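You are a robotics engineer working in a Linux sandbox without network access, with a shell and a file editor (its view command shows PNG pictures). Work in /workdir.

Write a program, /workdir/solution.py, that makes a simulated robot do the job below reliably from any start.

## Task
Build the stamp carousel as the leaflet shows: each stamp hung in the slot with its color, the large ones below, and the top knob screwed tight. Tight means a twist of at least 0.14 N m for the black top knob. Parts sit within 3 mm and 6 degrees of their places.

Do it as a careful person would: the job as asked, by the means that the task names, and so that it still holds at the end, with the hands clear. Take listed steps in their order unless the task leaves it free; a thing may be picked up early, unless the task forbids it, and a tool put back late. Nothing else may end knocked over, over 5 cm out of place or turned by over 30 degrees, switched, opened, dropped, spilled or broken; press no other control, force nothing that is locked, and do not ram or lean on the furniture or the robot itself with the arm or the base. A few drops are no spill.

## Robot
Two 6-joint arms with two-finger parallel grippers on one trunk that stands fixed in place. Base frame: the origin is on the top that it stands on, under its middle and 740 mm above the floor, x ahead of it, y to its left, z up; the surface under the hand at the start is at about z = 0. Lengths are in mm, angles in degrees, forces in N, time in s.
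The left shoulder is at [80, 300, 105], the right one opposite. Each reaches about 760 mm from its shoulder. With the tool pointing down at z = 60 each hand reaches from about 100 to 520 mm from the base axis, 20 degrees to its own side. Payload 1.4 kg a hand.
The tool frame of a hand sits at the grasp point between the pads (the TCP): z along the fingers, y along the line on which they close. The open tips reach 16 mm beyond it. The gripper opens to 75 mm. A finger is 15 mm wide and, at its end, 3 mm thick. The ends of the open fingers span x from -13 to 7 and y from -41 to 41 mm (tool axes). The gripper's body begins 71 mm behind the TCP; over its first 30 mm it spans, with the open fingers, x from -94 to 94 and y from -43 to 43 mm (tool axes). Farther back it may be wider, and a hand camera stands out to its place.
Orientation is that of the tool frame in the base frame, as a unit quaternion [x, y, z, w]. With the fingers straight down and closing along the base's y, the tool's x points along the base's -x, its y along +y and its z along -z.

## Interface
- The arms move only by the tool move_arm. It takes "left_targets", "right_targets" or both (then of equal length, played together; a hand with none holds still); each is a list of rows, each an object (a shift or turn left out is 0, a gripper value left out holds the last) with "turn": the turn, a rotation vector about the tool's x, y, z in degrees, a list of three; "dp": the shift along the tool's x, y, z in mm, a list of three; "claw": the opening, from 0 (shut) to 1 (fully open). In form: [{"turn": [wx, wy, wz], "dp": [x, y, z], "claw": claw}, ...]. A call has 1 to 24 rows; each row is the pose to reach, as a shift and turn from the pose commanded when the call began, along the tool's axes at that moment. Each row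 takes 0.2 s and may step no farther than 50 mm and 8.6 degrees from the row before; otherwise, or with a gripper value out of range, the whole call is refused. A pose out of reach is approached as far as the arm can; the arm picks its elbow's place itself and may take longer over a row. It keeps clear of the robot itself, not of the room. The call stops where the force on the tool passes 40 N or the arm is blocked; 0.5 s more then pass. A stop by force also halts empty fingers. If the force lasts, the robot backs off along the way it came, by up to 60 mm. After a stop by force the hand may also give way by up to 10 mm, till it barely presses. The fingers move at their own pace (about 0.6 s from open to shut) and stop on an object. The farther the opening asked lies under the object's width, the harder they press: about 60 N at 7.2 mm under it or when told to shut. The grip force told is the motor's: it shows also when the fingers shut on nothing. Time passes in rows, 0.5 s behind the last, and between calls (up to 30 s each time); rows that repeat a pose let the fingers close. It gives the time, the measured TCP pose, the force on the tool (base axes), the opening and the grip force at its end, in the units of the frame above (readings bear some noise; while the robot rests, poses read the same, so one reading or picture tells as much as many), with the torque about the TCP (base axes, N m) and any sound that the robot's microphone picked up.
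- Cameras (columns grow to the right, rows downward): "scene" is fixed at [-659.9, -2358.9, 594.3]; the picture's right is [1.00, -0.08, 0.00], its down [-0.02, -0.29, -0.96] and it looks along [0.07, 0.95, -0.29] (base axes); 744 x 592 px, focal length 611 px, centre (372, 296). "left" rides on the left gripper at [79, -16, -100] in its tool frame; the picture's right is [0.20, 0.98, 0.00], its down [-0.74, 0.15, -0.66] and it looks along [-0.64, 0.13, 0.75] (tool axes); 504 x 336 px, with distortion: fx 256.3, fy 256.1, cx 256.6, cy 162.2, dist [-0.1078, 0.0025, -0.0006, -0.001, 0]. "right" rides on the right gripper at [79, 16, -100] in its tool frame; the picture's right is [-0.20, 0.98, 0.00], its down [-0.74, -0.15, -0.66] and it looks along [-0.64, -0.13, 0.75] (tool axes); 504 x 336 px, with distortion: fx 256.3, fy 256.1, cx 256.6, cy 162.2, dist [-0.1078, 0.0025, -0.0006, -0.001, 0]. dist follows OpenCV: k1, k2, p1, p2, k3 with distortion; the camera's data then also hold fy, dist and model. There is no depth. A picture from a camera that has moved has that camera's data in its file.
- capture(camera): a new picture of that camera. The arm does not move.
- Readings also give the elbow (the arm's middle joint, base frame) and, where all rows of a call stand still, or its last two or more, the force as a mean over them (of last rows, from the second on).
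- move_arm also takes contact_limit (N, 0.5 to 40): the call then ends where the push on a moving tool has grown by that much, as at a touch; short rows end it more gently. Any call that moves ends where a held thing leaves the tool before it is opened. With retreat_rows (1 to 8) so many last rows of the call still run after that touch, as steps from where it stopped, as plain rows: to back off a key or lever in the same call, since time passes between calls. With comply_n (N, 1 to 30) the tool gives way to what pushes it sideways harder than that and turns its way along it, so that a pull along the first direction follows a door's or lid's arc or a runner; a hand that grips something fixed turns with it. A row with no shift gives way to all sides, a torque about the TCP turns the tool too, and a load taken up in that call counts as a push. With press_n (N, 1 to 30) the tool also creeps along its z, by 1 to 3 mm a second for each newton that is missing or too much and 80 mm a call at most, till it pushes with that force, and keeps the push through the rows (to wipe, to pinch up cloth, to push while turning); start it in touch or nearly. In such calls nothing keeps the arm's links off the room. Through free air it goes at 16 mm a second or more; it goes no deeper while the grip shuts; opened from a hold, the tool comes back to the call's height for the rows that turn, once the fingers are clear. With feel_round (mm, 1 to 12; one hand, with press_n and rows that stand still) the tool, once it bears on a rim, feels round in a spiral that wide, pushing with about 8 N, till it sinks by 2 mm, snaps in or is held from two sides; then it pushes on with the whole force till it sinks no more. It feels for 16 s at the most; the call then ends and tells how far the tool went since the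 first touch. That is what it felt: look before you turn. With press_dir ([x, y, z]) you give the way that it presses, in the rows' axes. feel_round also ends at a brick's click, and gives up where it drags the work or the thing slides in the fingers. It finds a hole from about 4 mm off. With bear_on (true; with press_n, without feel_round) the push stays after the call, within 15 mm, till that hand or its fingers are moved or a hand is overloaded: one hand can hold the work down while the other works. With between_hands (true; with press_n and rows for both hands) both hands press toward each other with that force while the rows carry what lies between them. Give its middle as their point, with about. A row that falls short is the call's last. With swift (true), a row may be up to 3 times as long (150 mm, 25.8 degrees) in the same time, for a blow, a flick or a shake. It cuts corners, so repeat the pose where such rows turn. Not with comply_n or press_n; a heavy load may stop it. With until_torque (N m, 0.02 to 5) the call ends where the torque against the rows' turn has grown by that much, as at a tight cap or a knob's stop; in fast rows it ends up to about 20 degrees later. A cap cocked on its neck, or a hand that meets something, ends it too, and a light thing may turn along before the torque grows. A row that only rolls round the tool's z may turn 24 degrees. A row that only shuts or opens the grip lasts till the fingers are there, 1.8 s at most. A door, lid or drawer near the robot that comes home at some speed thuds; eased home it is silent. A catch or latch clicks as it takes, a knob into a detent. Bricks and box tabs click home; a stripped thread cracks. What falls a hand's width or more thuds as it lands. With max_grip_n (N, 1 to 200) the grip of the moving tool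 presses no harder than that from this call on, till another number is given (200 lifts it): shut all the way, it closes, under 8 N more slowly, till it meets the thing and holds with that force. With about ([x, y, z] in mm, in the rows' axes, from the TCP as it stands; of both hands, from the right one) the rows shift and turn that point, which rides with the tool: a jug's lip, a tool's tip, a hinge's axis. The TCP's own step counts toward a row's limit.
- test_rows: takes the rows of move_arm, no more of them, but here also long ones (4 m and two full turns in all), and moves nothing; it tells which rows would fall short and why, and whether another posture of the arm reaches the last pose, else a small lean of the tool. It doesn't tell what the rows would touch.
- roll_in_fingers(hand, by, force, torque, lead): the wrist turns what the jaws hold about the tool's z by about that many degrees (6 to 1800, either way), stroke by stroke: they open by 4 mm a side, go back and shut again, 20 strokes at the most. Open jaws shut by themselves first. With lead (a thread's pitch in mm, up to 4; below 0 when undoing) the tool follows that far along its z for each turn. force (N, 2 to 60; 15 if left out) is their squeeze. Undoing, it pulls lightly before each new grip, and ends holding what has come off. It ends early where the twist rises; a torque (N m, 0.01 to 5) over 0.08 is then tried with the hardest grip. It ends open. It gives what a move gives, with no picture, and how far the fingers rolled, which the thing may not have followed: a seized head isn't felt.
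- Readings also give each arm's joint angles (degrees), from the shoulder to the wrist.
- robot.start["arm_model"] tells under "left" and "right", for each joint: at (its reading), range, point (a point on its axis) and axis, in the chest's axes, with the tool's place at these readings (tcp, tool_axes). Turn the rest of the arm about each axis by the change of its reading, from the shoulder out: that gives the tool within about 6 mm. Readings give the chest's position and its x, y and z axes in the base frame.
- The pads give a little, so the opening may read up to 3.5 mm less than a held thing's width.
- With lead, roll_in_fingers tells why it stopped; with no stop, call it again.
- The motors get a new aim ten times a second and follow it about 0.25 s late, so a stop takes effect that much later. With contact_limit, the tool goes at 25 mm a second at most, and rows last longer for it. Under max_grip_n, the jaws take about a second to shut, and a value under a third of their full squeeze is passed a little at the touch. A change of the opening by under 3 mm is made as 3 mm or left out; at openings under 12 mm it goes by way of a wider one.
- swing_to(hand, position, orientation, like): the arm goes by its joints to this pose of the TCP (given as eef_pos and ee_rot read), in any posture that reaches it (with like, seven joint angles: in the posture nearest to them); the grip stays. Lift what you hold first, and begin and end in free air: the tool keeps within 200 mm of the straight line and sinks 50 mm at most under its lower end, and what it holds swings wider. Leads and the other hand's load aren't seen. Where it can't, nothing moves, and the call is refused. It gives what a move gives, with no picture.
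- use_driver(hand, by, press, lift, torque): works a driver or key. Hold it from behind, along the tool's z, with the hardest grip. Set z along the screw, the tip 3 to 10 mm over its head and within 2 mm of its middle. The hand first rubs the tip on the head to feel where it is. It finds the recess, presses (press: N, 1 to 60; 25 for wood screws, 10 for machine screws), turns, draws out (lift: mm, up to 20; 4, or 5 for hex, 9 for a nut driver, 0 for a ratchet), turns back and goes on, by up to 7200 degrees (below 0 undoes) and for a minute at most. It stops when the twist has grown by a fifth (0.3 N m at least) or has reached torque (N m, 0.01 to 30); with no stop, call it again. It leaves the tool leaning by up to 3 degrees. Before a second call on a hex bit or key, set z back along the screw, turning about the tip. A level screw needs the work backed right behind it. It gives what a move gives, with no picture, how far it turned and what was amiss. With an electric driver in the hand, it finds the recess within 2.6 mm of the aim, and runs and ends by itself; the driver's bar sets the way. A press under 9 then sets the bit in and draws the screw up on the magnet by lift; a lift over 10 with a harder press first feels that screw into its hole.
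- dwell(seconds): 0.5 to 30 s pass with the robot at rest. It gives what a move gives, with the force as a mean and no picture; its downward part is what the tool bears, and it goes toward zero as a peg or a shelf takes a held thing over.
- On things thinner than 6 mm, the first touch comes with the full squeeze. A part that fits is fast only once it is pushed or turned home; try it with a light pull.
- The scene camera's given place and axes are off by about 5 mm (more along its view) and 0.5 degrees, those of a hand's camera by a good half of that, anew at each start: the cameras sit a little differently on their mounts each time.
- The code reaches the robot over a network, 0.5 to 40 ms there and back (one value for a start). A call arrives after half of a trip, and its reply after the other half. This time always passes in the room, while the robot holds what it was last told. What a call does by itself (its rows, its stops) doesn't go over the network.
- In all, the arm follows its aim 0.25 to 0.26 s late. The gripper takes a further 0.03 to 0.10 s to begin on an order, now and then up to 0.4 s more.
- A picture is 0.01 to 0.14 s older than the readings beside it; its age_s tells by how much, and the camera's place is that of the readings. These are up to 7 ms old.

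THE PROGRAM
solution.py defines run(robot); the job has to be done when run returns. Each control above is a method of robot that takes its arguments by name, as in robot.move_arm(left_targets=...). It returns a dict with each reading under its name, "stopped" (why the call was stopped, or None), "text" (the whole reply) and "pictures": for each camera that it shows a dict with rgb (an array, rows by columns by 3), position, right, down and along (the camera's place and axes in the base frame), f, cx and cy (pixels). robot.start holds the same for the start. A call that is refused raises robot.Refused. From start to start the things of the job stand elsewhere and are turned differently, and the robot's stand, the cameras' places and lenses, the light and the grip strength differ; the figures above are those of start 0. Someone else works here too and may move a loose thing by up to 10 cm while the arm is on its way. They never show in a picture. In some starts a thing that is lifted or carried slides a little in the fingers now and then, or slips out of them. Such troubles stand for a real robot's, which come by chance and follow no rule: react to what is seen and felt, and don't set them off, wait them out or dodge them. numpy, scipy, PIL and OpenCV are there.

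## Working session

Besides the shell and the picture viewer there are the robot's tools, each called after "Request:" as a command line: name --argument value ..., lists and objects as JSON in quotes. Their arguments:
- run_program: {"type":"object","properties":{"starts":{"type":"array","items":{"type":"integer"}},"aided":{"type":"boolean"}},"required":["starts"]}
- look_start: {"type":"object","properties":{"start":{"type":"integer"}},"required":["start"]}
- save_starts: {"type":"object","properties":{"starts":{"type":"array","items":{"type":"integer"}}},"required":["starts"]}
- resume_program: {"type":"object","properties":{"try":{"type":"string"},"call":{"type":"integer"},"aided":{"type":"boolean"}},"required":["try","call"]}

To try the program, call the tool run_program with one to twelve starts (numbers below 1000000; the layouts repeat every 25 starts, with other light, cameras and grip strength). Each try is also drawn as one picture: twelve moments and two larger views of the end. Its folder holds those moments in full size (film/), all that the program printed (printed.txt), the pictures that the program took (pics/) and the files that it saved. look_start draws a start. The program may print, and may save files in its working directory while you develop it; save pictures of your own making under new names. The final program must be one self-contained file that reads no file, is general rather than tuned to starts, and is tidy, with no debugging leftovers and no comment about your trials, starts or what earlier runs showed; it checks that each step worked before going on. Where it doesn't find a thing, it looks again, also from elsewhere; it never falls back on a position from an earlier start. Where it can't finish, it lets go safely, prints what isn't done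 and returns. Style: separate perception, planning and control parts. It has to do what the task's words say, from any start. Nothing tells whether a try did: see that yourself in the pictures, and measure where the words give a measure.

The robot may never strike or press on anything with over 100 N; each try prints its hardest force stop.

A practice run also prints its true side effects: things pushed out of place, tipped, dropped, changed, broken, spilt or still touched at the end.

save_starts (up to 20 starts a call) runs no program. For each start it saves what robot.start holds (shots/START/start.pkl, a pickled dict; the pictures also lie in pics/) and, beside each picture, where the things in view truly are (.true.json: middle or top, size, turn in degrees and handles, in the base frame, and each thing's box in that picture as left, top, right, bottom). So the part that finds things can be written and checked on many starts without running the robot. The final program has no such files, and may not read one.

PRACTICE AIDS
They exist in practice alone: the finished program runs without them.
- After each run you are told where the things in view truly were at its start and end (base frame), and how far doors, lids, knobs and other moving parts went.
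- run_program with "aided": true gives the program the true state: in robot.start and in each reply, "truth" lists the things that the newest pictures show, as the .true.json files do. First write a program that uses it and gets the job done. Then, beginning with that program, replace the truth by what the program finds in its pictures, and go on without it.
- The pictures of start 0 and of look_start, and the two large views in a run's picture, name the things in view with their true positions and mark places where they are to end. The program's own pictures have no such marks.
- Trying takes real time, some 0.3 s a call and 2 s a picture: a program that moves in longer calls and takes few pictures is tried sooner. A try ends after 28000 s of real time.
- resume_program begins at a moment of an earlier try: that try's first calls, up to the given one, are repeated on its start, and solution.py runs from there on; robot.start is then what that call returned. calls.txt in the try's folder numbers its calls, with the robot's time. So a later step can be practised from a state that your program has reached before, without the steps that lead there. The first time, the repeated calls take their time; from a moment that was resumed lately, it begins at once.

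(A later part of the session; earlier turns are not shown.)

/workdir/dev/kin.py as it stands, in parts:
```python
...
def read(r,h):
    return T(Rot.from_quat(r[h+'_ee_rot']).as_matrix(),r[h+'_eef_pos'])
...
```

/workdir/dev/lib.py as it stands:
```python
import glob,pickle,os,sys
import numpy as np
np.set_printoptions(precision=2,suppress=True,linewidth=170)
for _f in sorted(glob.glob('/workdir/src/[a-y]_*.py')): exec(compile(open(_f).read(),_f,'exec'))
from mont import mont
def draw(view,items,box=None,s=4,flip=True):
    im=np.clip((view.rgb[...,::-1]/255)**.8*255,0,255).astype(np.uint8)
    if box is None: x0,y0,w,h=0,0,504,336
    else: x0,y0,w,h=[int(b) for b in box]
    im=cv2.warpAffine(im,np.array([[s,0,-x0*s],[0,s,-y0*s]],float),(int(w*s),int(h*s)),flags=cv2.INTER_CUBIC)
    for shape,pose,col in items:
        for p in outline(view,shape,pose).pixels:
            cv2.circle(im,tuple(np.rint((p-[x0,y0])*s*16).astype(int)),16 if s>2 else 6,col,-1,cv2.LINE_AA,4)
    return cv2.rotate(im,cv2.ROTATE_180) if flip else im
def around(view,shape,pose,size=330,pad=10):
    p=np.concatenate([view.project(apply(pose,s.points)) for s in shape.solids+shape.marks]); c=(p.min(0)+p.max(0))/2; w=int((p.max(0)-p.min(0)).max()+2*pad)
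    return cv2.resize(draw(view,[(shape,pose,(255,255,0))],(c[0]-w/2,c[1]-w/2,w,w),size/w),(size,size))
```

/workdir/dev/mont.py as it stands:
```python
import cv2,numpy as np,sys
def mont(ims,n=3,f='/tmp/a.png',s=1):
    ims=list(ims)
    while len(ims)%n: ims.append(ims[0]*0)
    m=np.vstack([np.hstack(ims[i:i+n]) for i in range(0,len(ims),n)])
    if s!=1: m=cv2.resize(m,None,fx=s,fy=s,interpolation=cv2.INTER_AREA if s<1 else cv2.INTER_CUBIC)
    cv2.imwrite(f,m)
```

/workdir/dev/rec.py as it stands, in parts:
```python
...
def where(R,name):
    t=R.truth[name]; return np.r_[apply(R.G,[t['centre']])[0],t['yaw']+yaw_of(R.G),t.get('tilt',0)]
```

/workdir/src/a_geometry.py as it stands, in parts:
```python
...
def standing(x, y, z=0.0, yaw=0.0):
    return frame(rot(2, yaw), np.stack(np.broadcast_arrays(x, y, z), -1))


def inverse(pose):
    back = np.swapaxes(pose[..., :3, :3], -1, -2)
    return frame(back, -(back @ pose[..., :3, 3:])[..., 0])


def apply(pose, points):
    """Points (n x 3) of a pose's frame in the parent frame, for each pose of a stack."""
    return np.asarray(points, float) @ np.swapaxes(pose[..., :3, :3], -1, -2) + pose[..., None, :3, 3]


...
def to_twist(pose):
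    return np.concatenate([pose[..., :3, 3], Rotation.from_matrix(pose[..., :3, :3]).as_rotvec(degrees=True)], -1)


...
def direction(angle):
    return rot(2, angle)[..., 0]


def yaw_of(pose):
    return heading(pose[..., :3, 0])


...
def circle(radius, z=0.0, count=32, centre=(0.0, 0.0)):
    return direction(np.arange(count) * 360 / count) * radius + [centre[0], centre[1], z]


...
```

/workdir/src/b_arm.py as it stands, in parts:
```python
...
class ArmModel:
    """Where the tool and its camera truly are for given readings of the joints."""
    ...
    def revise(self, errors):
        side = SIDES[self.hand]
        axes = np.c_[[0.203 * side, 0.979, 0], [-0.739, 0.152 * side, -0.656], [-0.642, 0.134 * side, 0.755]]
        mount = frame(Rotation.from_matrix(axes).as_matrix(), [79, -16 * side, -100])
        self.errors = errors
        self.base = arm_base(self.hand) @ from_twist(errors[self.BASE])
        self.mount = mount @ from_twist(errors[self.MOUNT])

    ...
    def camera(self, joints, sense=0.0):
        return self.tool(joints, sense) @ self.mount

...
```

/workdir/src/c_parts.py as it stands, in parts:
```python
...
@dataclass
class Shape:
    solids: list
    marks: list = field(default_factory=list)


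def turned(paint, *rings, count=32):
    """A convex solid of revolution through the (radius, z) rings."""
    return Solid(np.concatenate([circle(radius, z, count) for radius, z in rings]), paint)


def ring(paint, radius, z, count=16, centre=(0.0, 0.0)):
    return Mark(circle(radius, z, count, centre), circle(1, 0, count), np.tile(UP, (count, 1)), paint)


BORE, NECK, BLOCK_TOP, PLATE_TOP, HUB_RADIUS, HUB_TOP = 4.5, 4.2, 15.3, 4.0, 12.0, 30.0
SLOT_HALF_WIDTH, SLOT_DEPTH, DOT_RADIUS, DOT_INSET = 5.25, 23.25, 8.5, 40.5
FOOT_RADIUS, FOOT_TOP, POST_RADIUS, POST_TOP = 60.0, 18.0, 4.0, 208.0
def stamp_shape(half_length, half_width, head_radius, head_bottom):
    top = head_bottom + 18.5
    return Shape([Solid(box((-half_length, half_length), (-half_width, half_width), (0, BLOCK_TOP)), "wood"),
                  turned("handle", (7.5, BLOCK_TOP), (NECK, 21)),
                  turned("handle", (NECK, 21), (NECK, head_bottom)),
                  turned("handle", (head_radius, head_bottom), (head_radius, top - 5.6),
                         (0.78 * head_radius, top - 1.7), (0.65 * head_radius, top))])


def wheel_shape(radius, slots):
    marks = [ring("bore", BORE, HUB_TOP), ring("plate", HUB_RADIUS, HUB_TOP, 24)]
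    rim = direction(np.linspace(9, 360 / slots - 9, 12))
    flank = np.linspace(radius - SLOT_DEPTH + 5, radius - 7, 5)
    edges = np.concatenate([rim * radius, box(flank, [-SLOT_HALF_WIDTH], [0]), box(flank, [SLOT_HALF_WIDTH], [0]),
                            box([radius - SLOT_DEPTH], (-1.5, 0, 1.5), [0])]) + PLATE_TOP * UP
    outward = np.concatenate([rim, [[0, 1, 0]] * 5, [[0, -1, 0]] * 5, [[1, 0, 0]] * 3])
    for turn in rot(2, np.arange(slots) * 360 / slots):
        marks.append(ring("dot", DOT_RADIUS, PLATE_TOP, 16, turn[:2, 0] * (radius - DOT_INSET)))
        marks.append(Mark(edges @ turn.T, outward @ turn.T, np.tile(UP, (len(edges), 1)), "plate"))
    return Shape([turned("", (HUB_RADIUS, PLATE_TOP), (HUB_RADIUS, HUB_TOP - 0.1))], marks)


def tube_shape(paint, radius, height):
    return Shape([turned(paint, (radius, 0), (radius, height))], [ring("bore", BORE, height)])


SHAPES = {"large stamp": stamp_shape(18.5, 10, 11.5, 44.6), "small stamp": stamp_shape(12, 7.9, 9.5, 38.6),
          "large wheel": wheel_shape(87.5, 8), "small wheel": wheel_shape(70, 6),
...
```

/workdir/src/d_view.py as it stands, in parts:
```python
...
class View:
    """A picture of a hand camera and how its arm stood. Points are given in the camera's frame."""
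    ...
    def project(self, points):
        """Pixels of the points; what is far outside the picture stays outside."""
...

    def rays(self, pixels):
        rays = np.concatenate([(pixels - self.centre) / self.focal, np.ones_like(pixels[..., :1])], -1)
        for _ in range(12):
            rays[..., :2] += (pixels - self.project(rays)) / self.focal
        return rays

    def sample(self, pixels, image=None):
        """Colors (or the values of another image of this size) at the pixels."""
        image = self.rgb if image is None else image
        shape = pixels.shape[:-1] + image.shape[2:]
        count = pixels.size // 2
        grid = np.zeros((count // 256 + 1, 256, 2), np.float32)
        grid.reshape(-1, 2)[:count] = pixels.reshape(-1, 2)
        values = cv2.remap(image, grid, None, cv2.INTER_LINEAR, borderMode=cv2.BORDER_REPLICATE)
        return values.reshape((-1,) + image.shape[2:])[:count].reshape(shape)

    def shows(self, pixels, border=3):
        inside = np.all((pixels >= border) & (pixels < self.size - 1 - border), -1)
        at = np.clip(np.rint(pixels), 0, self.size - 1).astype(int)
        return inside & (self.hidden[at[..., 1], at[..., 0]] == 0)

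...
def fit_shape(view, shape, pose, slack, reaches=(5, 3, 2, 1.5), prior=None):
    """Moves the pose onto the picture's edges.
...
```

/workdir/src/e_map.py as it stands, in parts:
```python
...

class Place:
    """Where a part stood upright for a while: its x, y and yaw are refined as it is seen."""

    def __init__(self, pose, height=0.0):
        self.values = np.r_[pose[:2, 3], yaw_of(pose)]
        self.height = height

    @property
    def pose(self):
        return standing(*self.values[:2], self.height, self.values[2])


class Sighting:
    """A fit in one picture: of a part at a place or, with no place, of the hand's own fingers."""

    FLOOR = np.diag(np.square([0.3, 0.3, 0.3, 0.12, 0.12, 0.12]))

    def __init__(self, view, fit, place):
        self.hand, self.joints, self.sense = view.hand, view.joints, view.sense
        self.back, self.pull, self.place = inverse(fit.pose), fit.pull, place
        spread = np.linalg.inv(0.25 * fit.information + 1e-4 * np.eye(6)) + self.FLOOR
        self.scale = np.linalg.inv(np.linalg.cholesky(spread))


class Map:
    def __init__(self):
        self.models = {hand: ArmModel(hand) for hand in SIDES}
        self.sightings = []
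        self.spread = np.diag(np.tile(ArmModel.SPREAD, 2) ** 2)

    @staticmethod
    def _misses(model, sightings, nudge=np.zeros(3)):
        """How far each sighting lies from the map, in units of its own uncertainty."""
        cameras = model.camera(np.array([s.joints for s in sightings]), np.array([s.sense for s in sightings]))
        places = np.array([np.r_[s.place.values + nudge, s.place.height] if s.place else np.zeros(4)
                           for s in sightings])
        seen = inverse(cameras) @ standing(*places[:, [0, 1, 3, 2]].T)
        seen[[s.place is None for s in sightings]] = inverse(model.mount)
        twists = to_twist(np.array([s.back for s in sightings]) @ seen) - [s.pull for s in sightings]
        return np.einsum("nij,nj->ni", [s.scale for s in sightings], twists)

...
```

Request:
run_program --starts '[107,111,122,124,108,121,113,104]' --aided true

```text
start 107: the program ran to its end; ended at 168 s after 71 calls; force stops 0; side effects: none; picture: runs/018_start107/film.png
truly, at the start (base frame, mm): long wooden sleeve middle [513.0, 421.0, 33.0], turned 117.0 degrees; large stamp wheel middle [407.0, 865.0, 15.0], turned 88.0 degrees; large red stamp middle [365.0, 667.0, 32.0], turned -15.0 degrees; large blue stamp middle [156.0, 401.0, 32.0], turned 75.0 degrees; large yellow stamp middle [218.0, 611.0, 32.0], turned -89.0 degrees; large purple stamp middle [67.0, 616.0, 32.0], turned 124.0 degrees; large green stamp middle [72.0, 744.0, 32.0], turned -13.0 degrees; large pink stamp middle [285.0, 593.0, 32.0], turned -148.0 degrees; large teal stamp middle [365.0, 540.0, 32.0], turned -120.0 degrees; large orange stamp middle [215.0, 475.0, 32.0], turned 100.0 degrees; short wooden sleeve middle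 [431.0, 680.0, 23.0], turned -49.0 degrees; small stamp wheel middle [328.0, 275.0, 15.0], turned -89.0 degrees; small black stamp middle [153.0, 179.0, 29.0], turned -65.0 degrees; small orange stamp middle [359.0, 140.0, 29.0], turned -162.0 degrees; small green stamp middle [190.0, 319.0, 29.0], turned -11.0 degrees; small red stamp middle [510.0, 377.0, 29.0], turned 81.0 degrees
truly, at the end (base frame, mm): long wooden sleeve middle [513.0, 421.0, 33.0], turned 117.0 degrees; large stamp wheel middle [407.0, 865.0, 15.0], turned 88.0 degrees; large red stamp middle [365.0, 667.0, 32.0], turned -15.0 degrees; large blue stamp middle [156.0, 401.0, 32.0], turned 75.0 degrees; large yellow stamp middle [218.0, 611.0, 32.0], turned -89.0 degrees; large purple stamp middle [67.0, 616.0, 32.0], turned 124.0 degrees; large green stamp middle [72.0, 744.0, 32.0], turned -13.0 degrees; large pink stamp middle [285.0, 593.0, 32.0], turned -148.0 degrees; large teal stamp middle [365.0, 540.0, 32.0], turned -120.0 degrees; short wooden sleeve middle [431.0, 680.0, 23.0], turned -49.0 degrees; small stamp wheel middle [328.0, 275.0, 15.0], turned -89.0 degrees; small black stamp middle [153.0, 179.0, 29.0], turned -65.0 degrees; small orange stamp middle [359.0, 140.0, 29.0], turned -162.0 degrees; small green stamp middle [190.0, 319.0, 29.0], turned -11.0 degrees; small red stamp middle [510.0, 377.0, 29.0], turned 81.0 degrees; small blue stamp middle [111.0, 558.0, 29.0], turned 86.0 degrees
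27 views 21

start 111: the program ran to its end; ended at 147 s after 65 calls; force stops 0; side effects: none; picture: runs/018_start111/film.png
truly, at the start (base frame, mm): long wooden sleeve middle [504.0, -325.0, 33.0], turned 65.0 degrees; large stamp wheel middle [421.0, 55.0, 15.0], turned -50.0 degrees; large red stamp middle [203.0, 70.0, 32.0], turned 149.0 degrees; large yellow stamp middle [205.0, 153.0, 32.0], turned -178.0 degrees; large purple stamp middle [339.0, 261.0, 32.0], turned 158.0 degrees; large green stamp middle [410.0, 248.0, 32.0], turned -102.0 degrees; large pink stamp middle [65.0, -153.0, 32.0], turned 63.0 degrees; large teal stamp middle [229.0, 264.0, 32.0], turned 41.0 degrees; short wooden sleeve middle [360.0, -290.0, 23.0], turned -120.0 degrees; small stamp wheel middle [422.0, -456.0, 15.0], turned -175.0 degrees; small black stamp middle [158.0, -392.0, 29.0], turned 109.0 degrees; small orange stamp middle [264.0, -371.0, 29.0], turned -71.0 degrees; small green stamp middle [233.0, -187.0, 29.0], turned 92.0 degrees; small red stamp middle [132.0, -324.0, 29.0], turned -164.0 degrees; small yellow stamp middle [272.0, -279.0, 29.0], turned -169.0 degrees; brass collar middle [438.0, -128.0, 4.0], turned 126.0 degrees
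truly, at the end (base frame, mm): long wooden sleeve middle [504.0, -325.0, 33.0], turned 65.0 degrees; large stamp wheel middle [421.0, 55.0, 15.0], turned -50.0 degrees; large red stamp middle [203.0, 70.0, 32.0], turned 149.0 degrees; large yellow stamp middle [205.0, 153.0, 32.0], turned -178.0 degrees; large purple stamp middle [339.0, 261.0, 32.0], turned 158.0 degrees; large green stamp middle [410.0, 248.0, 32.0], turned -102.0 degrees; large pink stamp middle [65.0, -153.0, 32.0], turned 63.0 degrees; large teal stamp middle [229.0, 264.0, 32.0], turned 41.0 degrees; large orange stamp middle [169.0, -183.0, 32.0], turned -150.0 degrees; short wooden sleeve middle [360.0, -290.0, 23.0], turned -120.0 degrees; small stamp wheel middle [422.0, -456.0, 15.0], turned -175.0 degrees; small black stamp middle [158.0, -392.0, 29.0], turned 109.0 degrees; small orange stamp middle [264.0, -371.0, 29.0], turned -71.0 degrees; small green stamp middle [233.0, -187.0, 29.0], turned 92.0 degrees; small red stamp middle [132.0, -324.0, 29.0], turned -164.0 degrees; small blue stamp middle [230.0, -51.0, 29.0], turned 34.0 degrees
26 views 19

start 122: the program ran to its end; ended at 168 s after 70 calls; force stops 0; side effects: none; picture: runs/018_start122/film.png
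truly, at the start (base frame, mm): long wooden sleeve middle [491.0, 51.0, 33.0], turned -157.0 degrees; large stamp wheel middle [450.0, 475.0, 15.0], turned -70.0 degrees; large red stamp middle [175.0, 524.0, 32.0], turned -144.0 degrees; large blue stamp middle [292.0, 466.0, 32.0], turned -36.0 degrees; large yellow stamp middle [286.0, 585.0, 32.0], turned -124.0 degrees; large purple stamp middle [217.0, 455.0, 32.0], turned -14.0 degrees; large green stamp middle [295.0, 359.0, 32.0], turned 84.0 degrees; large pink stamp middle [238.0, 526.0, 32.0], turned 14.0 degrees; large teal stamp middle [119.0, 644.0, 32.0], turned -140.0 degrees; large orange stamp middle [24.0, 443.0, 32.0], turned 106.0 degrees; short wooden sleeve middle [305.0, 118.0, 23.0], turned 164.0 degrees; small stamp wheel middle [363.0, -8.0, 15.0], turned 178.0 degrees; small black stamp middle [142.0, 171.0, 29.0], turned -150.0 degrees; small orange stamp middle [501.0, 285.0, 29.0], turned -116.0 degrees; small green stamp middle [154.0, 374.0, 29.0], turned 96.0 degrees; small red stamp middle [226.0, 17.0, 29.0], turned 106.0 degrees
truly, at the end (base frame, mm): long wooden sleeve middle [491.0, 51.0, 33.0], turned -157.0 degrees; large stamp wheel middle [450.0, 475.0, 15.0], turned -70.0 degrees; large blue stamp middle [292.0, 466.0, 32.0], turned -36.0 degrees; large yellow stamp middle [286.0, 585.0, 32.0], turned -124.0 degrees; large green stamp middle [295.0, 359.0, 32.0], turned 84.0 degrees; large teal stamp middle [119.0, 644.0, 32.0], turned -140.0 degrees; large orange stamp middle [24.0, 443.0, 32.0], turned 106.0 degrees; short wooden sleeve middle [305.0, 118.0, 23.0], turned 164.0 degrees; small stamp wheel middle [363.0, -8.0, 15.0], turned 178.0 degrees; small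 black stamp middle [142.0, 171.0, 29.0], turned -150.0 degrees; small orange stamp middle [501.0, 285.0, 29.0], turned -116.0 degrees; small green stamp middle [154.0, 374.0, 29.0], turned 96.0 degrees; small red stamp middle [226.0, 17.0, 29.0], turned 106.0 degrees; small blue stamp middle [445.0, 263.0, 29.0], turned 71.0 degrees; small yellow stamp middle [451.0, 105.0, 29.0], turned -142.0 degrees; black top knob middle [116.0, 427.0, 15.0], turned 90.0 degrees
27 views 22

start 124: the program ran to its end; ended at 159 s after 69 calls; force stops 0; side effects: none; picture: runs/018_start124/film.png
truly, at the start (base frame, mm): long wooden sleeve middle [382.0, 246.0, 33.0], turned -86.0 degrees; large stamp wheel middle [394.0, 557.0, 15.0], turned -18.0 degrees; large red stamp middle [434.0, 393.0, 32.0], turned -128.0 degrees; large blue stamp middle [229.0, 484.0, 32.0], turned -66.0 degrees; large yellow stamp middle [470.0, 324.0, 32.0], turned 176.0 degrees; large purple stamp middle [420.0, 778.0, 32.0], turned 54.0 degrees; large green stamp middle [116.0, 714.0, 32.0], turned 110.0 degrees; large pink stamp middle [104.0, 488.0, 32.0], turned -68.0 degrees; large teal stamp middle [226.0, 540.0, 32.0], turned -162.0 degrees; large orange stamp middle [226.0, 693.0, 32.0], turned 104.0 degrees; short wooden sleeve middle [231.0, 139.0, 23.0], turned 125.0 degrees; small stamp wheel middle [433.0, 64.0, 15.0], turned -20.0 degrees; small black stamp middle [253.0, 84.0, 29.0], turned -24.0 degrees; small orange stamp middle [176.0, 114.0, 29.0], turned -105.0 degrees; small green stamp middle [216.0, 386.0, 29.0], turned -35.0 degrees; small red stamp middle [362.0, 199.0, 29.0], turned 129.0 degrees
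truly, at the end (base frame, mm): long wooden sleeve middle [382.0, 246.0, 33.0], turned -86.0 degrees; large stamp wheel middle [394.0, 557.0, 15.0], turned -18.0 degrees; large red stamp middle [434.0, 393.0, 32.0], turned -128.0 degrees; large yellow stamp middle [470.0, 324.0, 32.0], turned 176.0 degrees; large purple stamp middle [420.0, 778.0, 32.0], turned 54.0 degrees; large green stamp middle [116.0, 714.0, 32.0], turned 110.0 degrees; large pink stamp middle [104.0, 488.0, 32.0], turned -68.0 degrees; large orange stamp middle [226.0, 693.0, 32.0], turned 104.0 degrees; short wooden sleeve middle [231.0, 139.0, 23.0], turned 125.0 degrees; small stamp wheel middle [433.0, 64.0, 15.0], turned -20.0 degrees; small black stamp middle [253.0, 84.0, 29.0], turned -24.0 degrees; small orange stamp middle [176.0, 114.0, 29.0], turned -105.0 degrees; small green stamp middle [216.0, 386.0, 29.0], turned -35.0 degrees; small red stamp middle [362.0, 199.0, 29.0], turned 129.0 degrees; small blue stamp middle [203.0, -11.0, 29.0], turned -32.0 degrees; small yellow stamp middle [139.0, 3.0, 29.0], turned -175.0 degrees
27 views 17

start 108: the program ran to its end; ended at 158 s after 69 calls; force stops 0; side effects: none; picture: runs/018_start108/film.png
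truly, at the start (base frame, mm): long wooden sleeve middle [210.0, 156.0, 33.0], turned -41.0 degrees; large stamp wheel middle [400.0, 468.0, 15.0], turned -177.0 degrees; large red stamp middle [243.0, 463.0, 32.0], turned 2.0 degrees; large blue stamp middle [273.0, 337.0, 32.0], turned -170.0 degrees; large yellow stamp middle [470.0, 602.0, 32.0], turned -23.0 degrees; large purple stamp middle [145.0, 485.0, 32.0], turned -161.0 degrees; large green stamp middle [54.0, 443.0, 32.0], turned -92.0 degrees; large pink stamp middle [325.0, 692.0, 32.0], turned 55.0 degrees; large orange stamp middle [267.0, 661.0, 32.0], turned 78.0 degrees; short wooden sleeve middle [468.0, 70.0, 23.0], turned 87.0 degrees; small stamp wheel middle [516.0, -58.0, 15.0], turned 90.0 degrees; small black stamp middle [119.0, -51.0, 29.0], turned 16.0 degrees; small green stamp middle [319.0, 41.0, 29.0], turned -93.0 degrees; small red stamp middle [340.0, -83.0, 29.0], turned 122.0 degrees; small blue stamp middle [262.0, 40.0, 29.0], turned 97.0 degrees; small yellow stamp middle [320.0, -21.0, 29.0], turned 111.0 degrees
truly, at the end (base frame, mm): long wooden sleeve middle [210.0, 156.0, 33.0], turned -41.0 degrees; large stamp wheel middle [400.0, 468.0, 15.0], turned -177.0 degrees; large red stamp middle [243.0, 463.0, 32.0], turned 2.0 degrees; large blue stamp middle [273.0, 337.0, 32.0], turned -170.0 degrees; large yellow stamp middle [470.0, 602.0, 32.0], turned -23.0 degrees; large purple stamp middle [145.0, 485.0, 32.0], turned -161.0 degrees; large green stamp middle [54.0, 443.0, 32.0], turned -92.0 degrees; large pink stamp middle [325.0, 692.0, 32.0], turned 55.0 degrees; large teal stamp middle [182.0, 411.0, 32.0], turned -138.0 degrees; large orange stamp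 middle [267.0, 661.0, 32.0], turned 78.0 degrees; short wooden sleeve middle [468.0, 70.0, 23.0], turned 87.0 degrees; small stamp wheel middle [516.0, -58.0, 15.0], turned 90.0 degrees; small black stamp middle [119.0, -51.0, 29.0], turned 16.0 degrees; small orange stamp middle [229.0, 222.0, 29.0], turned 163.0 degrees; small green stamp middle [319.0, 41.0, 29.0], turned -93.0 degrees; small red stamp middle [340.0, -83.0, 29.0], turned 122.0 degrees
27 views 19

start 121: the program ran to its end; ended at 146 s after 64 calls; force stops 0; side effects: none; picture: runs/018_start121/film.png
truly, at the start (base frame, mm): long wooden sleeve middle [162.0, 76.0, 33.0], turned -43.0 degrees; large stamp wheel middle [450.0, 75.0, 15.0], turned -70.0 degrees; large red stamp middle [484.0, -98.0, 32.0], turned -23.0 degrees; large purple stamp middle [178.0, -5.0, 32.0], turned 88.0 degrees; large green stamp middle [304.0, 100.0, 32.0], turned -96.0 degrees; large pink stamp middle [400.0, 247.0, 32.0], turned -27.0 degrees; large teal stamp middle [349.0, -260.0, 32.0], turned 98.0 degrees; large orange stamp middle [190.0, 134.0, 32.0], turned -94.0 degrees; short wooden sleeve middle [238.0, -295.0, 23.0], turned -119.0 degrees; small stamp wheel middle [515.0, -464.0, 15.0], turned -94.0 degrees; small black stamp middle [205.0, -365.0, 29.0], turned -102.0 degrees; small orange stamp middle [311.0, -362.0, 29.0], turned -6.0 degrees; small red stamp middle [477.0, -166.0, 29.0], turned 10.0 degrees; small blue stamp middle [254.0, 47.0, 29.0], turned 7.0 degrees; small yellow stamp middle [299.0, -506.0, 29.0], turned -126.0 degrees; black top knob middle [255.0, -347.0, 15.0], turned 61.0 degrees
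truly, at the end (base frame, mm): long wooden sleeve middle [162.0, 76.0, 33.0], turned -43.0 degrees; large stamp wheel middle [450.0, 75.0, 15.0], turned -70.0 degrees; large red stamp middle [484.0, -98.0, 32.0], turned -23.0 degrees; large blue stamp middle [67.0, 154.0, 32.0], turned 161.0 degrees; large yellow stamp middle [248.0, -29.0, 32.0], turned -21.0 degrees; large purple stamp middle [178.0, -5.0, 32.0], turned 88.0 degrees; large pink stamp middle [400.0, 247.0, 32.0], turned -27.0 degrees; large teal stamp middle [349.0, -260.0, 32.0], turned 98.0 degrees; large orange stamp middle [190.0, 134.0, 32.0], turned -94.0 degrees; short wooden sleeve middle [238.0, -295.0, 23.0], turned -119.0 degrees; small stamp wheel middle [515.0, -464.0, 15.0], turned -94.0 degrees; small black stamp middle [205.0, -365.0, 29.0], turned -102.0 degrees; small orange stamp middle [311.0, -362.0, 29.0], turned -6.0 degrees; small green stamp middle [164.0, -192.0, 29.0], turned -14.0 degrees; small red stamp middle [477.0, -166.0, 29.0], turned 10.0 degrees; small yellow stamp middle [299.0, -506.0, 29.0], turned -126.0 degrees
26 views 19

start 113: the program ran to its end; ended at 158 s after 68 calls; force stops 0; side effects: none; picture: runs/018_start113/film.png
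truly, at the start (base frame, mm): long wooden sleeve middle [503.0, 43.0, 33.0], turned -139.0 degrees; large stamp wheel middle [451.0, 404.0, 15.0], turned -133.0 degrees; large red stamp middle [270.0, 259.0, 32.0], turned -5.0 degrees; large blue stamp middle [166.0, 293.0, 32.0], turned 101.0 degrees; large yellow stamp middle [223.0, 17.0, 32.0], turned 27.0 degrees; large purple stamp middle [241.0, 494.0, 32.0], turned -119.0 degrees; large green stamp middle [137.0, -9.0, 32.0], turned 123.0 degrees; large pink stamp middle [248.0, 164.0, 32.0], turned 155.0 degrees; large teal stamp middle [458.0, 181.0, 32.0], turned 101.0 degrees; large orange stamp middle [314.0, 196.0, 32.0], turned 44.0 degrees; short wooden sleeve middle [423.0, 12.0, 23.0], turned -9.0 degrees; small stamp wheel middle [405.0, -244.0, 15.0], turned -102.0 degrees; small black stamp middle [211.0, 108.0, 29.0], turned 63.0 degrees; small green stamp middle [200.0, -214.0, 29.0], turned 107.0 degrees; small blue stamp middle [136.0, 49.0, 29.0], turned -154.0 degrees; small yellow stamp middle [56.0, -56.0, 29.0], turned 7.0 degrees
truly, at the end (base frame, mm): long wooden sleeve middle [503.0, 43.0, 33.0], turned -139.0 degrees; large stamp wheel middle [451.0, 404.0, 15.0], turned -133.0 degrees; large red stamp middle [270.0, 259.0, 32.0], turned -5.0 degrees; large blue stamp middle [166.0, 293.0, 32.0], turned 101.0 degrees; large yellow stamp middle [223.0, 17.0, 32.0], turned 27.0 degrees; large purple stamp middle [241.0, 494.0, 32.0], turned -119.0 degrees; large green stamp middle [137.0, -9.0, 32.0], turned 123.0 degrees; large pink stamp middle [248.0, 164.0, 32.0], turned 155.0 degrees; large teal stamp middle [458.0, 181.0, 32.0], turned 101.0 degrees; large orange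 stamp middle [314.0, 196.0, 32.0], turned 44.0 degrees; short wooden sleeve middle [423.0, 12.0, 23.0], turned -9.0 degrees; small stamp wheel middle [405.0, -244.0, 15.0], turned -102.0 degrees; small black stamp middle [211.0, 108.0, 29.0], turned 63.0 degrees; small orange stamp middle [270.0, -135.0, 29.0], turned 145.0 degrees; small green stamp middle [200.0, -214.0, 29.0], turned 107.0 degrees; small red stamp middle [276.0, -66.0, 29.0], turned 84.0 degrees
27 views 18

start 104: the program ran to its end; ended at 155 s after 65 calls; force stops 0; side effects: none; picture: runs/018_start104/film.png
truly, at the start (base frame, mm): long wooden sleeve middle [462.0, -169.0, 33.0], turned 41.0 degrees; large stamp wheel middle [421.0, 36.0, 15.0], turned 179.0 degrees; large red stamp middle [288.0, -16.0, 32.0], turned -158.0 degrees; large blue stamp middle [205.0, 187.0, 32.0], turned 130.0 degrees; large yellow stamp middle [472.0, 219.0, 32.0], turned 43.0 degrees; large green stamp middle [127.0, -124.0, 32.0], turned -118.0 degrees; large pink stamp middle [370.0, 310.0, 32.0], turned 166.0 degrees; large teal stamp middle [196.0, 100.0, 32.0], turned 152.0 degrees; short wooden sleeve middle [244.0, -234.0, 23.0], turned -19.0 degrees; small stamp wheel middle [402.0, -424.0, 15.0], turned 90.0 degrees; small black stamp middle [208.0, -412.0, 29.0], turned 29.0 degrees; small orange stamp middle [195.0, -229.0, 29.0], turned 113.0 degrees; small green stamp middle [170.0, -367.0, 29.0], turned 18.0 degrees; small blue stamp middle [227.0, -331.0, 29.0], turned 176.0 degrees; small yellow stamp middle [400.0, -309.0, 29.0], turned -18.0 degrees; brass collar middle [481.0, -100.0, 4.0], turned -100.0 degrees
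truly, at the end (base frame, mm): long wooden sleeve middle [462.0, -169.0, 33.0], turned 41.0 degrees; large stamp wheel middle [421.0, 36.0, 15.0], turned 179.0 degrees; large red stamp middle [288.0, -16.0, 32.0], turned -158.0 degrees; large blue stamp middle [205.0, 187.0, 32.0], turned 130.0 degrees; large yellow stamp middle [472.0, 219.0, 32.0], turned 43.0 degrees; large purple stamp middle [203.0, -147.0, 32.0], turned -19.0 degrees; large green stamp middle [127.0, -124.0, 32.0], turned -118.0 degrees; large pink stamp middle [370.0, 310.0, 32.0], turned 166.0 degrees; large teal stamp middle [196.0, 100.0, 32.0], turned 152.0 degrees; large orange stamp middle [160.0, 270.0, 32.0], turned 92.0 degrees; short wooden sleeve middle [244.0, -234.0, 23.0], turned -19.0 degrees; small stamp wheel middle [402.0, -424.0, 15.0], turned 90.0 degrees; small black stamp middle [208.0, -412.0, 29.0], turned 29.0 degrees; small orange stamp middle [195.0, -229.0, 29.0], turned 113.0 degrees; small green stamp middle [170.0, -367.0, 29.0], turned 18.0 degrees; small red stamp middle [140.0, -186.0, 29.0], turned -39.0 degrees
25 views 20
```

```bash
cd /workdir; cat >> dev/lib.py <<'EOF'
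def load(start,run='018'):
    D,T=pickle.load(open(f'/workdir/runs/{run}_start{start}/survey.pkl','rb')); M=Map()
    V=[View(d['picture'],M.models[d['hand']],d['joints'],d['sense'],d['opening']) for d in D]
    return M,V,T
def sheet(ims,cols,name='/tmp/a.png'):
    ims=list(ims)
    while len(ims)%cols: ims.append(np.zeros_like(ims[0]))
    cv2.imwrite(name,np.vstack([np.hstack(ims[i:i+cols]) for i in range(0,len(ims),cols)]))
EOF
cd dev; cat > t16.py <<'EOF'
from lib import *
M,V,T=load(107)
sheet([draw(v,[],s=0.8) for v in V[:25]],5)
EOF
python t16.py
```

```text
(no output)
```

View /tmp/a.png

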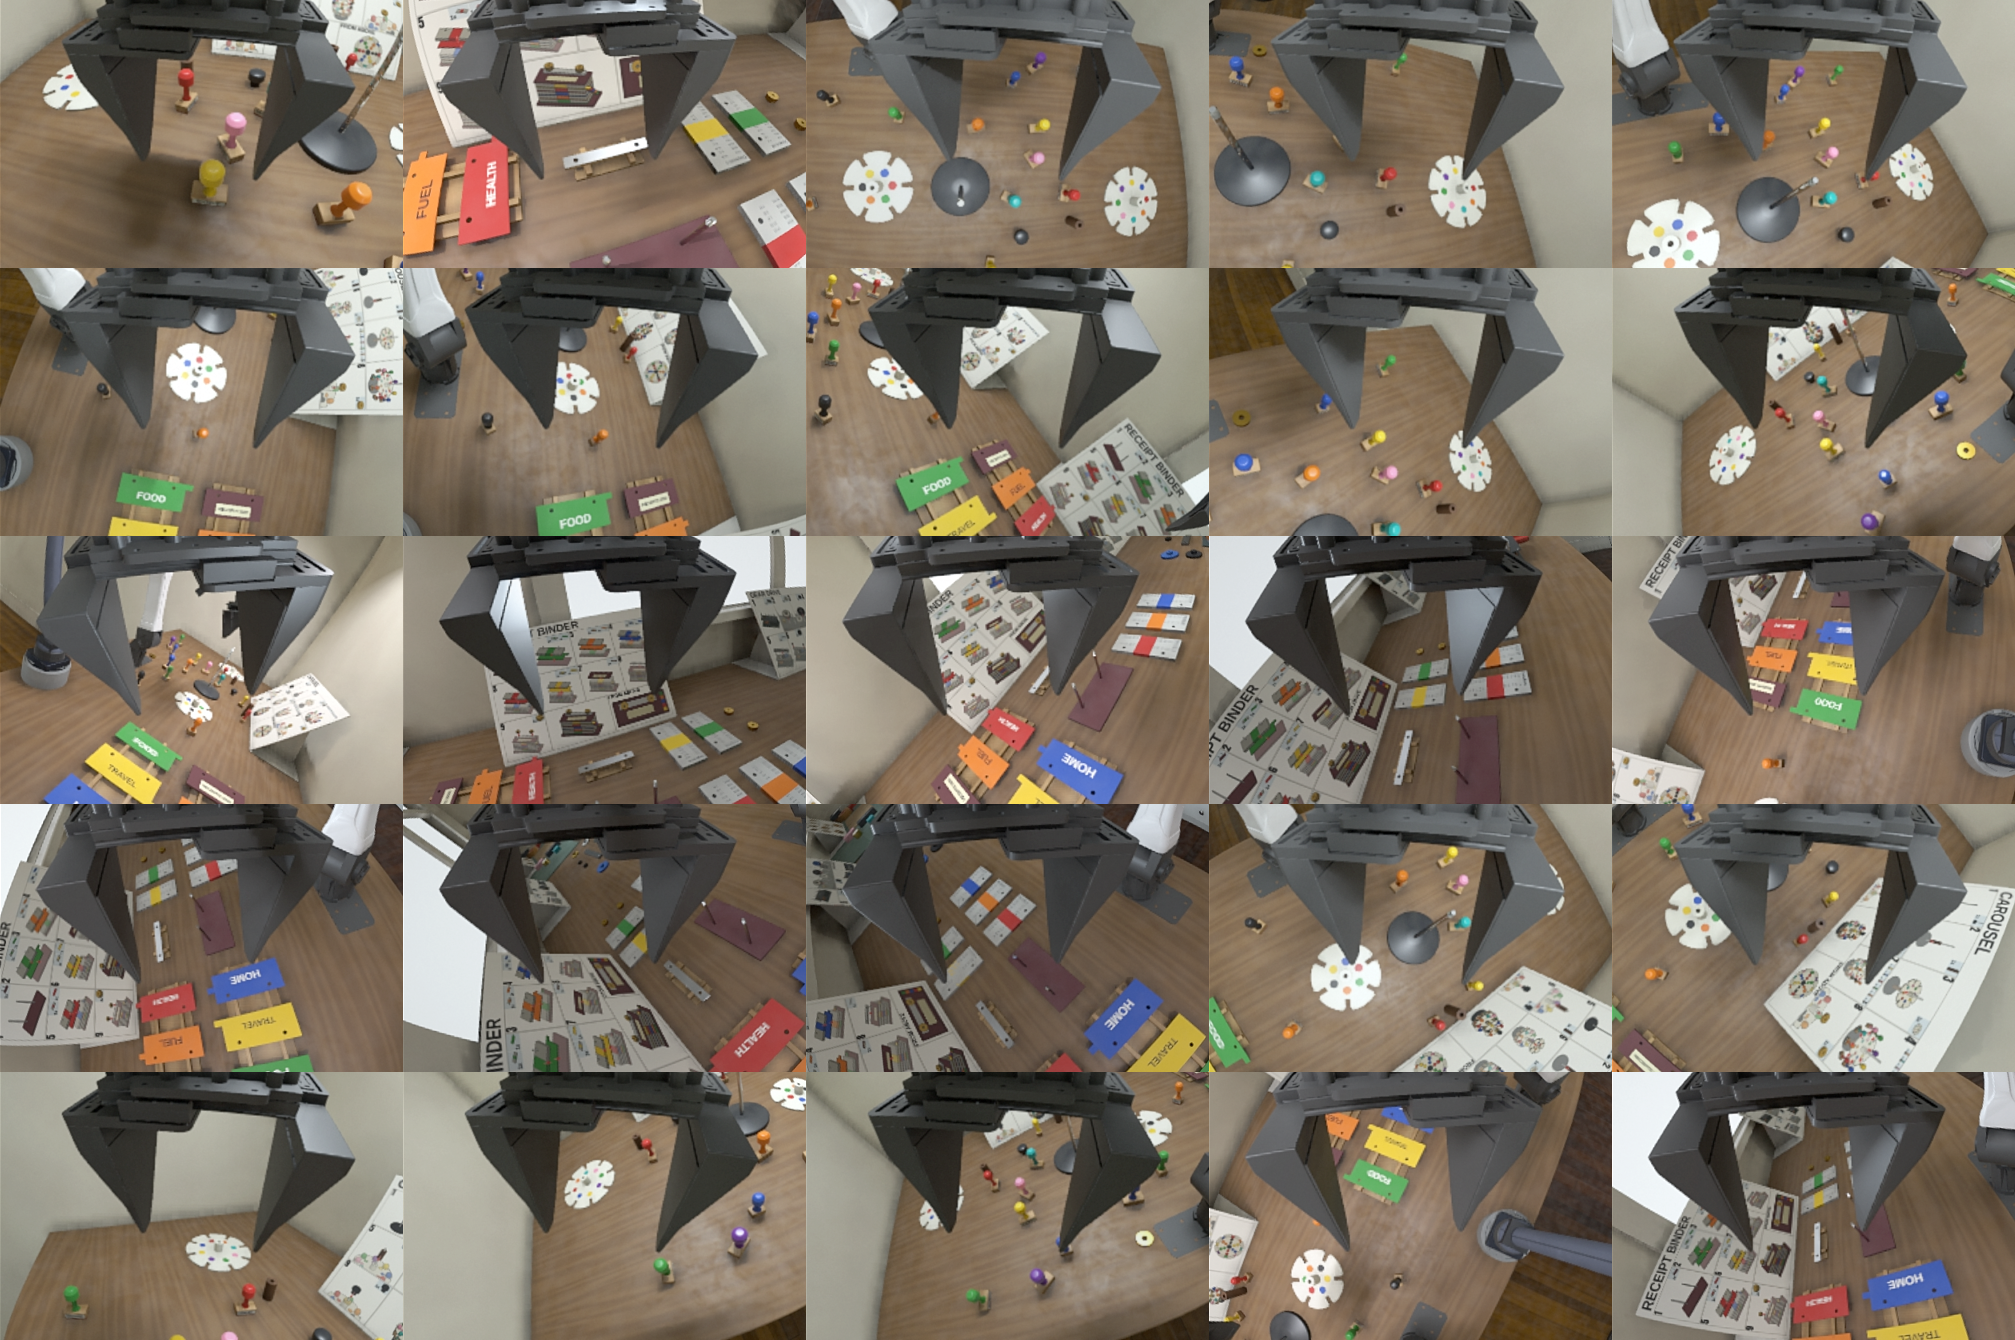

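```bash
cd /workdir; python - <<'EOF'
p='src/c_parts.py'; s=open(p).read()
s=s.replace('''class Shape:
    solids: list
    marks: list = field(default_factory=list)
''','''class Shape:
    """What can be seen of a part, the middle of its most striking piece, and what else is in the way."""
    solids: list
    marks: list
    middle: float
    discs: list = field(default_factory=list)

    @property
    def bulk(self):
        return [solid.points for solid in self.solids] + self.discs
''')
s=s.replace('''(0.78 * head_radius, top - 1.7), (0.65 * head_radius, top))])''','''(0.78 * head_radius, top - 1.7), (0.65 * head_radius, top))], [], head_bottom + 8)''')
s=s.replace('''    return Shape([turned("", (HUB_RADIUS, PLATE_TOP), (HUB_RADIUS, HUB_TOP - 0.1))], marks)''','''    plate = turned("", (radius, 0), (radius, PLATE_TOP), (0.7 * radius, 0), (0.4 * radius, 0)).points
    return Shape([turned("", (HUB_RADIUS, PLATE_TOP), (HUB_RADIUS, HUB_TOP - 0.1))], marks, PLATE_TOP, [plate])''')
s=s.replace('''[ring("bore", BORE, height)])''','''[ring("bore", BORE, height)], 0.6 * height)''')
i=s.index('SHAPES = {')
s=s[:i]+'''STAMPS = {"large stamp": (18.5, 10, 11.5, 44.6), "small stamp": (12, 7.9, 9.5, 38.6)}
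WHEELS = {"large wheel": (87.5, 8), "small wheel": (70.0, 6)}
SHAPES = {**{kind: stamp_shape(*sizes) for kind, sizes in STAMPS.items()},
          **{kind: wheel_shape(*sizes) for kind, sizes in WHEELS.items()},
          "long sleeve": tube_shape("walnut", 11, 65), "short sleeve": tube_shape("walnut", 11, 45),
          "collar": tube_shape("brass", 14, 8),
          "knob": Shape([turned("black", (9, 0), (9, 15)), turned("black", (15, 15), (15, 26.3), (11.4, 29.3))], [], 22),
          "foot": Shape([turned("iron", (FOOT_RADIUS, 0), (FOOT_RADIUS, 8.4), (54, 10), (12, FOOT_TOP), count=64)],
                        [], 8, [turned("", (POST_RADIUS, FOOT_TOP), (POST_RADIUS, POST_TOP)).points])}
COLORS = {"red": (200, 35, 35), "orange": (240, 125, 30), "yellow": (235, 205, 45), "green": (50, 160, 60),
          "blue": (45, 85, 200), "teal": (45, 185, 185), "purple": (120, 50, 170), "pink": (240, 135, 190),
          "black": (45, 45, 48)}
PALETTES = {"large": ("red", "orange", "yellow", "green", "blue", "teal", "purple", "pink"),
            "small": ("red", "orange", "yellow", "green", "blue", "black")}
'''
open(p,'w').write(s)

p='src/e_map.py'; s=open(p).read()
i=s.index('class Place:'); j=s.index('class Map:')
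s=s[:i]+'''class Place:
    """Where a part rested for a while: its x, y and yaw are refined as it is seen."""

    def __init__(self, pose, rest=np.eye(4)):
        level = pose @ inverse(rest)
        self.values, self.rest = np.r_[level[:2, 3], yaw_of(level)], rest

    @property
    def pose(self):
        return standing(*self.values[:2], 0, self.values[2]) @ self.rest


class Sighting:
    """The fit of a part at a place in one picture."""

    FLOOR = np.diag(np.square([0.3, 0.3, 0.3, 0.12, 0.12, 0.12]))

    def __init__(self, view, fit, place):
        self.model, self.joints, self.sense = view.model, view.joints, view.sense
        self.back, self.pull, self.place = inverse(fit.pose), fit.pull, place
        spread = np.linalg.inv(0.25 * fit.information + 1e-4 * np.eye(6)) + self.FLOOR
        self.scale = np.linalg.inv(np.linalg.cholesky(spread))


class Map:
    def __init__(self):
        self.models = {hand: ArmModel(hand) for hand in SIDES}
        self.sightings = []

    @staticmethod
    def _misses(model, sightings):
        """How far each sighting lies from the map, in units of its own uncertainty, and the
        slopes of that by the model's errors and by the place's values."""
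        joints, senses, backs, pulls, scales = (np.array([getattr(sighting, name) for sighting in sightings])
                                                for name in ("joints", "sense", "back", "pull", "scale"))
        values = np.array([sighting.place.values for sighting in sightings])
        rests = np.array([sighting.place.rest for sighting in sightings])

        def misses(errors, values):
            cameras = ArmModel(model.hand, errors).camera(joints, senses)
            seen = inverse(cameras) @ standing(values[:, 0], values[:, 1], 0, values[:, 2]) @ rests
            return np.einsum("nij,nj->ni", scales, to_twist(backs @ seen) - pulls)

        now = misses(model.errors, values)
        nudged = [misses(model.errors + row[:-3], values + row[-3:]) for row in 0.001 * np.eye(len(model.errors) + 3)]
        return now, np.moveaxis(nudged - now, 0, -1) / 0.001

    def adjust(self, tolerances=(3,)):
        """Refines places and arm models; sightings far beyond the tolerance count for little."""
        places = list(dict.fromkeys(sighting.place for sighting in self.sightings))
        count = len(ArmModel.USUAL)
        index = {place: 2 * count + 3 * number + np.arange(3) for number, place in enumerate(places)}
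        firmness = np.r_[np.tile(ArmModel.SPREAD, 2) ** -2.0, np.full(3 * len(places), 1e-4)]
        for tolerance in tolerances:
            normal, moment = np.diag(firmness), np.zeros(len(firmness))
            for first, model in zip((0, count), self.models.values()):
                moment[first:first + count] = (ArmModel.USUAL - model.errors) / ArmModel.SPREAD ** 2
                own = [sighting for sighting in self.sightings if sighting.model is model]
                for sighting, miss, slope in zip(own, *self._misses(model, own)) if own else ():
                    used = np.r_[first:first + count, index[sighting.place]]
                    weight = 1 / (1 + miss @ miss / tolerance ** 2)
                    normal[np.ix_(used, used)] += weight * slope.T @ slope
                    moment[used] -= weight * slope.T @ miss
            step = np.linalg.solve(normal, moment)
            for first, model in zip((0, count), self.models.values()):
                model.revise(model.errors + step[first:first + count])
            for place in places:
                place.values = place.values + step[index[place]]
'''
open(p,'w').write(s)
p='src/d_view.py'; s=open(p).read()
s=s.replace('''    def rays(self, pixels):
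        rays = np.concatenate([(pixels - self.centre) / self.focal, np.ones_like(pixels[..., :1])], -1)
        for _ in range(12):
            rays[..., :2] += (pixels - self.project(rays)) / self.focal
        return rays
''','''    def locate(self, points):
        """Pixels of points that are given in the base frame, and their distances."""
        local = apply(inverse(self.pose), points.reshape(-1, 3)).reshape(points.shape)
        return np.where(local[..., 2:] > 20, self.project(local), -5000), np.linalg.norm(local, axis=-1)
''')
s=s.replace("count // 256 + 1, 256, 2","count // 512 + 1, 512, 2")
open(p,'w').write(s)
EOF
cat > src/f_find.py <<'EOF'


# ======================================================================================
# Perception: finding parts
# ======================================================================================

def table_grid(x, y, step):
    """Points (rows x columns x 3) on the table between these bounds."""
    return np.stack(np.meshgrid(np.arange(*x, step), np.arange(*y, step), [0.0], indexing="ij"), -1)[:, :, 0]


def peaks(grid, merit, apart, least):
    """The grid's points where the merit is highest within so many steps, best first."""
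    merit = np.nan_to_num(merit).astype(np.float32)
    top = (merit >= cv2.dilate(merit, np.ones((2 * apart + 1,) * 2))) & (merit > least)
    return grid[top][np.argsort(-merit[top])]


def disc_mean(values, weights, radius):
    """The weighted mean over a disc around each cell, and the share of the disc with weight."""
    disc = cv2.getStructuringElement(cv2.MORPH_ELLIPSE, (2 * int(radius) + 1,) * 2).astype(np.float32)
    total, count = (cv2.filter2D(np.float32(cells), -1, disc, borderType=cv2.BORDER_CONSTANT)
                    for cells in (values * weights, weights))
    return total, count, disc.sum()


def disc_spots(view, grid, radius, sign):
    """Places on the table where this picture shows a light (sign 1) or dark disc of that radius."""
    step = grid[1, 0, 0] - grid[0, 0, 0]
    pixels, distance = view.locate(grid)
    shown = view.shows(pixels) & (distance < 750)
    colors = np.log(view.sample(pixels) + 10)
    shade = colors[..., 2] if sign > 0 else -colors[..., 0]
    inner, outer = (disc_mean(shade, shown, share * radius / step) for share in (1, 1.25))
    rim = [around - within for around, within in zip(outer, inner)]
    contrast = inner[0] / np.maximum(inner[1], 1) - rim[0] / np.maximum(rim[1], 1)
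    return peaks(grid, contrast * (inner[1] > 0.55 * inner[2]) * (rim[1] > 0.4 * rim[2]), int(radius / step), 0.22)


def find_wheel(view, kind, grid):
    """The best fit of a wheel anywhere on the table, even if the camera's place is known badly."""
    radius, slots = WHEELS[kind]
    angles = np.arange(0, 360, 2.5)
    fits = []
    for spot in disc_spots(view, grid, radius, 1)[:2]:
        pixels = view.locate(spot + direction(angles) * [[[radius - DOT_INSET]], [[radius - 12]]])[0]
        shown = view.shows(pixels)
        shade = view.sample(pixels).min(-1)
        wave = np.sum(shown * (shade[shown].mean() - shade) * np.exp(1j * slots * angles * RAD))
        pose = inverse(view.pose) @ standing(*spot, np.angle(wave, deg=True) / slots)
        fits.append(fit_shape(view, SHAPES[kind], pose, (15, 15, 25, 4, 4, 6), (9, 7, 5, 3, 2, 1.5)))
    return max(fits, key=lambda fit: fit.support, default=None)


def blob_spots(views, grid, height):
    """Places on the table over which the pictures show a small patch unlike its surroundings."""
    total, weight = np.zeros((2,) + grid.shape[:2])
    for view in views:
        pixels, distance = view.locate(grid + height * UP)
        near = view.shows(pixels, border=8) & (distance < 700)
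        radius = 20 * view.focal[0] / distance[near] * (1 + np.sum(((pixels[near] - view.centre) / view.focal) ** 2, 1)) ** 0.5
        around = pixels[near] + circle(1, count=8)[:, None, :2] * radius[:, None]
        soft = cv2.GaussianBlur(np.log(view.rgb + 10), (0, 0), 1.5)
        contrast = np.linalg.norm(view.sample(around, soft) - view.sample(pixels[near], soft), axis=-1)
        contrast = np.sort(contrast, 0)[2]
        trust = np.minimum(1, (400 / distance[near]) ** 2)
        total[near] += trust * contrast / (contrast + 0.4)
        weight[near] += trust
    merit = cv2.GaussianBlur(total / (weight + 0.5), (0, 0), 1.2)
    return peaks(grid, merit, 5, 0.13)
EOF
cd dev; cat > t17.py <<'EOF'
from lib import *
import time,sys
NM={'large wheel':'large stamp wheel','small wheel':'small stamp wheel'}
for s in (107,111,122,124,108,121,113,104):
    M,V,T=load(s); t=time.time(); grid=table_grid((-40,640),(-700,1100),5); P={}; out=[]
    for i,v in enumerate(V):
        for k,(R,n) in WHEELS.items():
            f=find_wheel(v,k,grid)
            if f is None: continue
            W=v.pose@f.pose; d=np.hypot(*(W[:2,3]-T[NM[k]]['centre'][:2])); tp=v.locate(np.array([T[NM[k]]['centre']]))[0]
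            if f.support>.5 or d<60: out.append(f"{v.model.hand[0]}{k[0]}:{f.support:.2f}/{f.samples}"+('' if d<60 else '!'))
    print(s,round(time.time()-t,1),' '.join(sorted(out)))
EOF
python t17.py
```

```text
107 4.6 ll:0.96/298 ll:0.97/351 ll:0.98/320 ll:0.98/358 ll:0.99/286 ll:0.99/351 ll:0.99/365 ls:0.94/166 ls:0.96/178 ls:0.96/253 ls:0.96/280 ls:0.97/216 ls:0.98/282 ls:0.99/237 ls:1.00/140 rs:0.91/257 rs:0.99/275
111 3.8 ll:0.34/209 ll:0.94/285 ll:0.95/368 ll:0.95/368 ll:0.96/368 ll:0.97/299 ll:0.99/173 ls:0.90/270 rl:0.95/340 rl:0.96/329 rl:0.96/354 rs:0.91/219 rs:0.96/268 rs:0.97/270 rs:0.99/152 rs:0.99/249 rs:0.99/271 rs:0.99/274 rs:1.00/106 rs:1.00/124 rs:1.00/241
122 4.4 ll:0.44/203 ll:0.97/268 ll:0.97/330 ll:0.98/368 ll:0.99/273 ll:0.99/355 ll:0.99/364 ll:1.00/237 ls:0.60/141! ls:0.97/276 ls:0.98/264 ls:0.98/280 ls:0.99/281 rs:0.98/254 rs:0.98/276 rs:0.99/272 rs:0.99/276
124 4.6 ll:0.15/183 ll:0.34/359 ll:0.96/214 ll:0.97/338 ll:0.98/264 ll:0.99/345 ll:0.99/365 ls:0.46/171 ls:0.97/267 ls:0.97/270 ls:0.98/169 ls:0.99/182 ls:0.99/272 rl:0.42/279 rs:0.53/135! rs:0.97/270 rs:0.97/279 rs:0.98/263
108 4.6 ll:0.30/197 ll:0.99/294 ll:0.99/323 ll:0.99/334 ll:0.99/351 ll:0.99/368 ll:1.00/247 ll:1.00/296 ls:0.64/148! ls:0.95/166 ls:0.97/216 ls:0.97/270 ls:0.98/176 ls:0.98/211 ls:1.00/273 rl:0.51/172! rl:1.00/309 rs:0.97/243 rs:0.98/181 rs:0.99/163 rs:0.99/175 rs:0.99/233 rs:0.99/270
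121 3.9 ll:0.97/323 ll:0.97/339 ll:0.98/242 ll:0.98/338 ll:0.98/368 ll:0.99/356 ls:0.71/266 rl:0.50/257! rl:0.55/242! rl:0.98/299 rl:0.98/345 rl:0.99/334 rs:0.23/149 rs:0.35/153 rs:0.95/216 rs:0.98/246 rs:0.98/267 rs:0.99/268 rs:1.00/212
113 4.5 ll:0.37/197 ll:0.45/343 ll:0.93/358 ll:0.96/368 ll:0.97/320 ll:0.97/368 ll:0.98/360 ll:0.99/297 ls:0.28/145 rl:0.53/201! rs:0.43/167 rs:0.95/192 rs:0.96/275 rs:0.96/280 rs:0.97/232 rs:0.98/270 rs:0.98/278 rs:0.99/260 rs:0.99/264
104 3.6 ll:0.30/213 ll:0.95/238 ll:0.96/314 ll:0.96/343 ll:0.97/368 ll:0.98/368 rl:0.95/326 rl:0.96/328 rl:0.96/356 rs:0.97/270 rs:0.97/275 rs:0.98/204 rs:0.98/263 rs:0.98/271 rs:0.99/226 rs:0.99/227 rs:1.00/273
```

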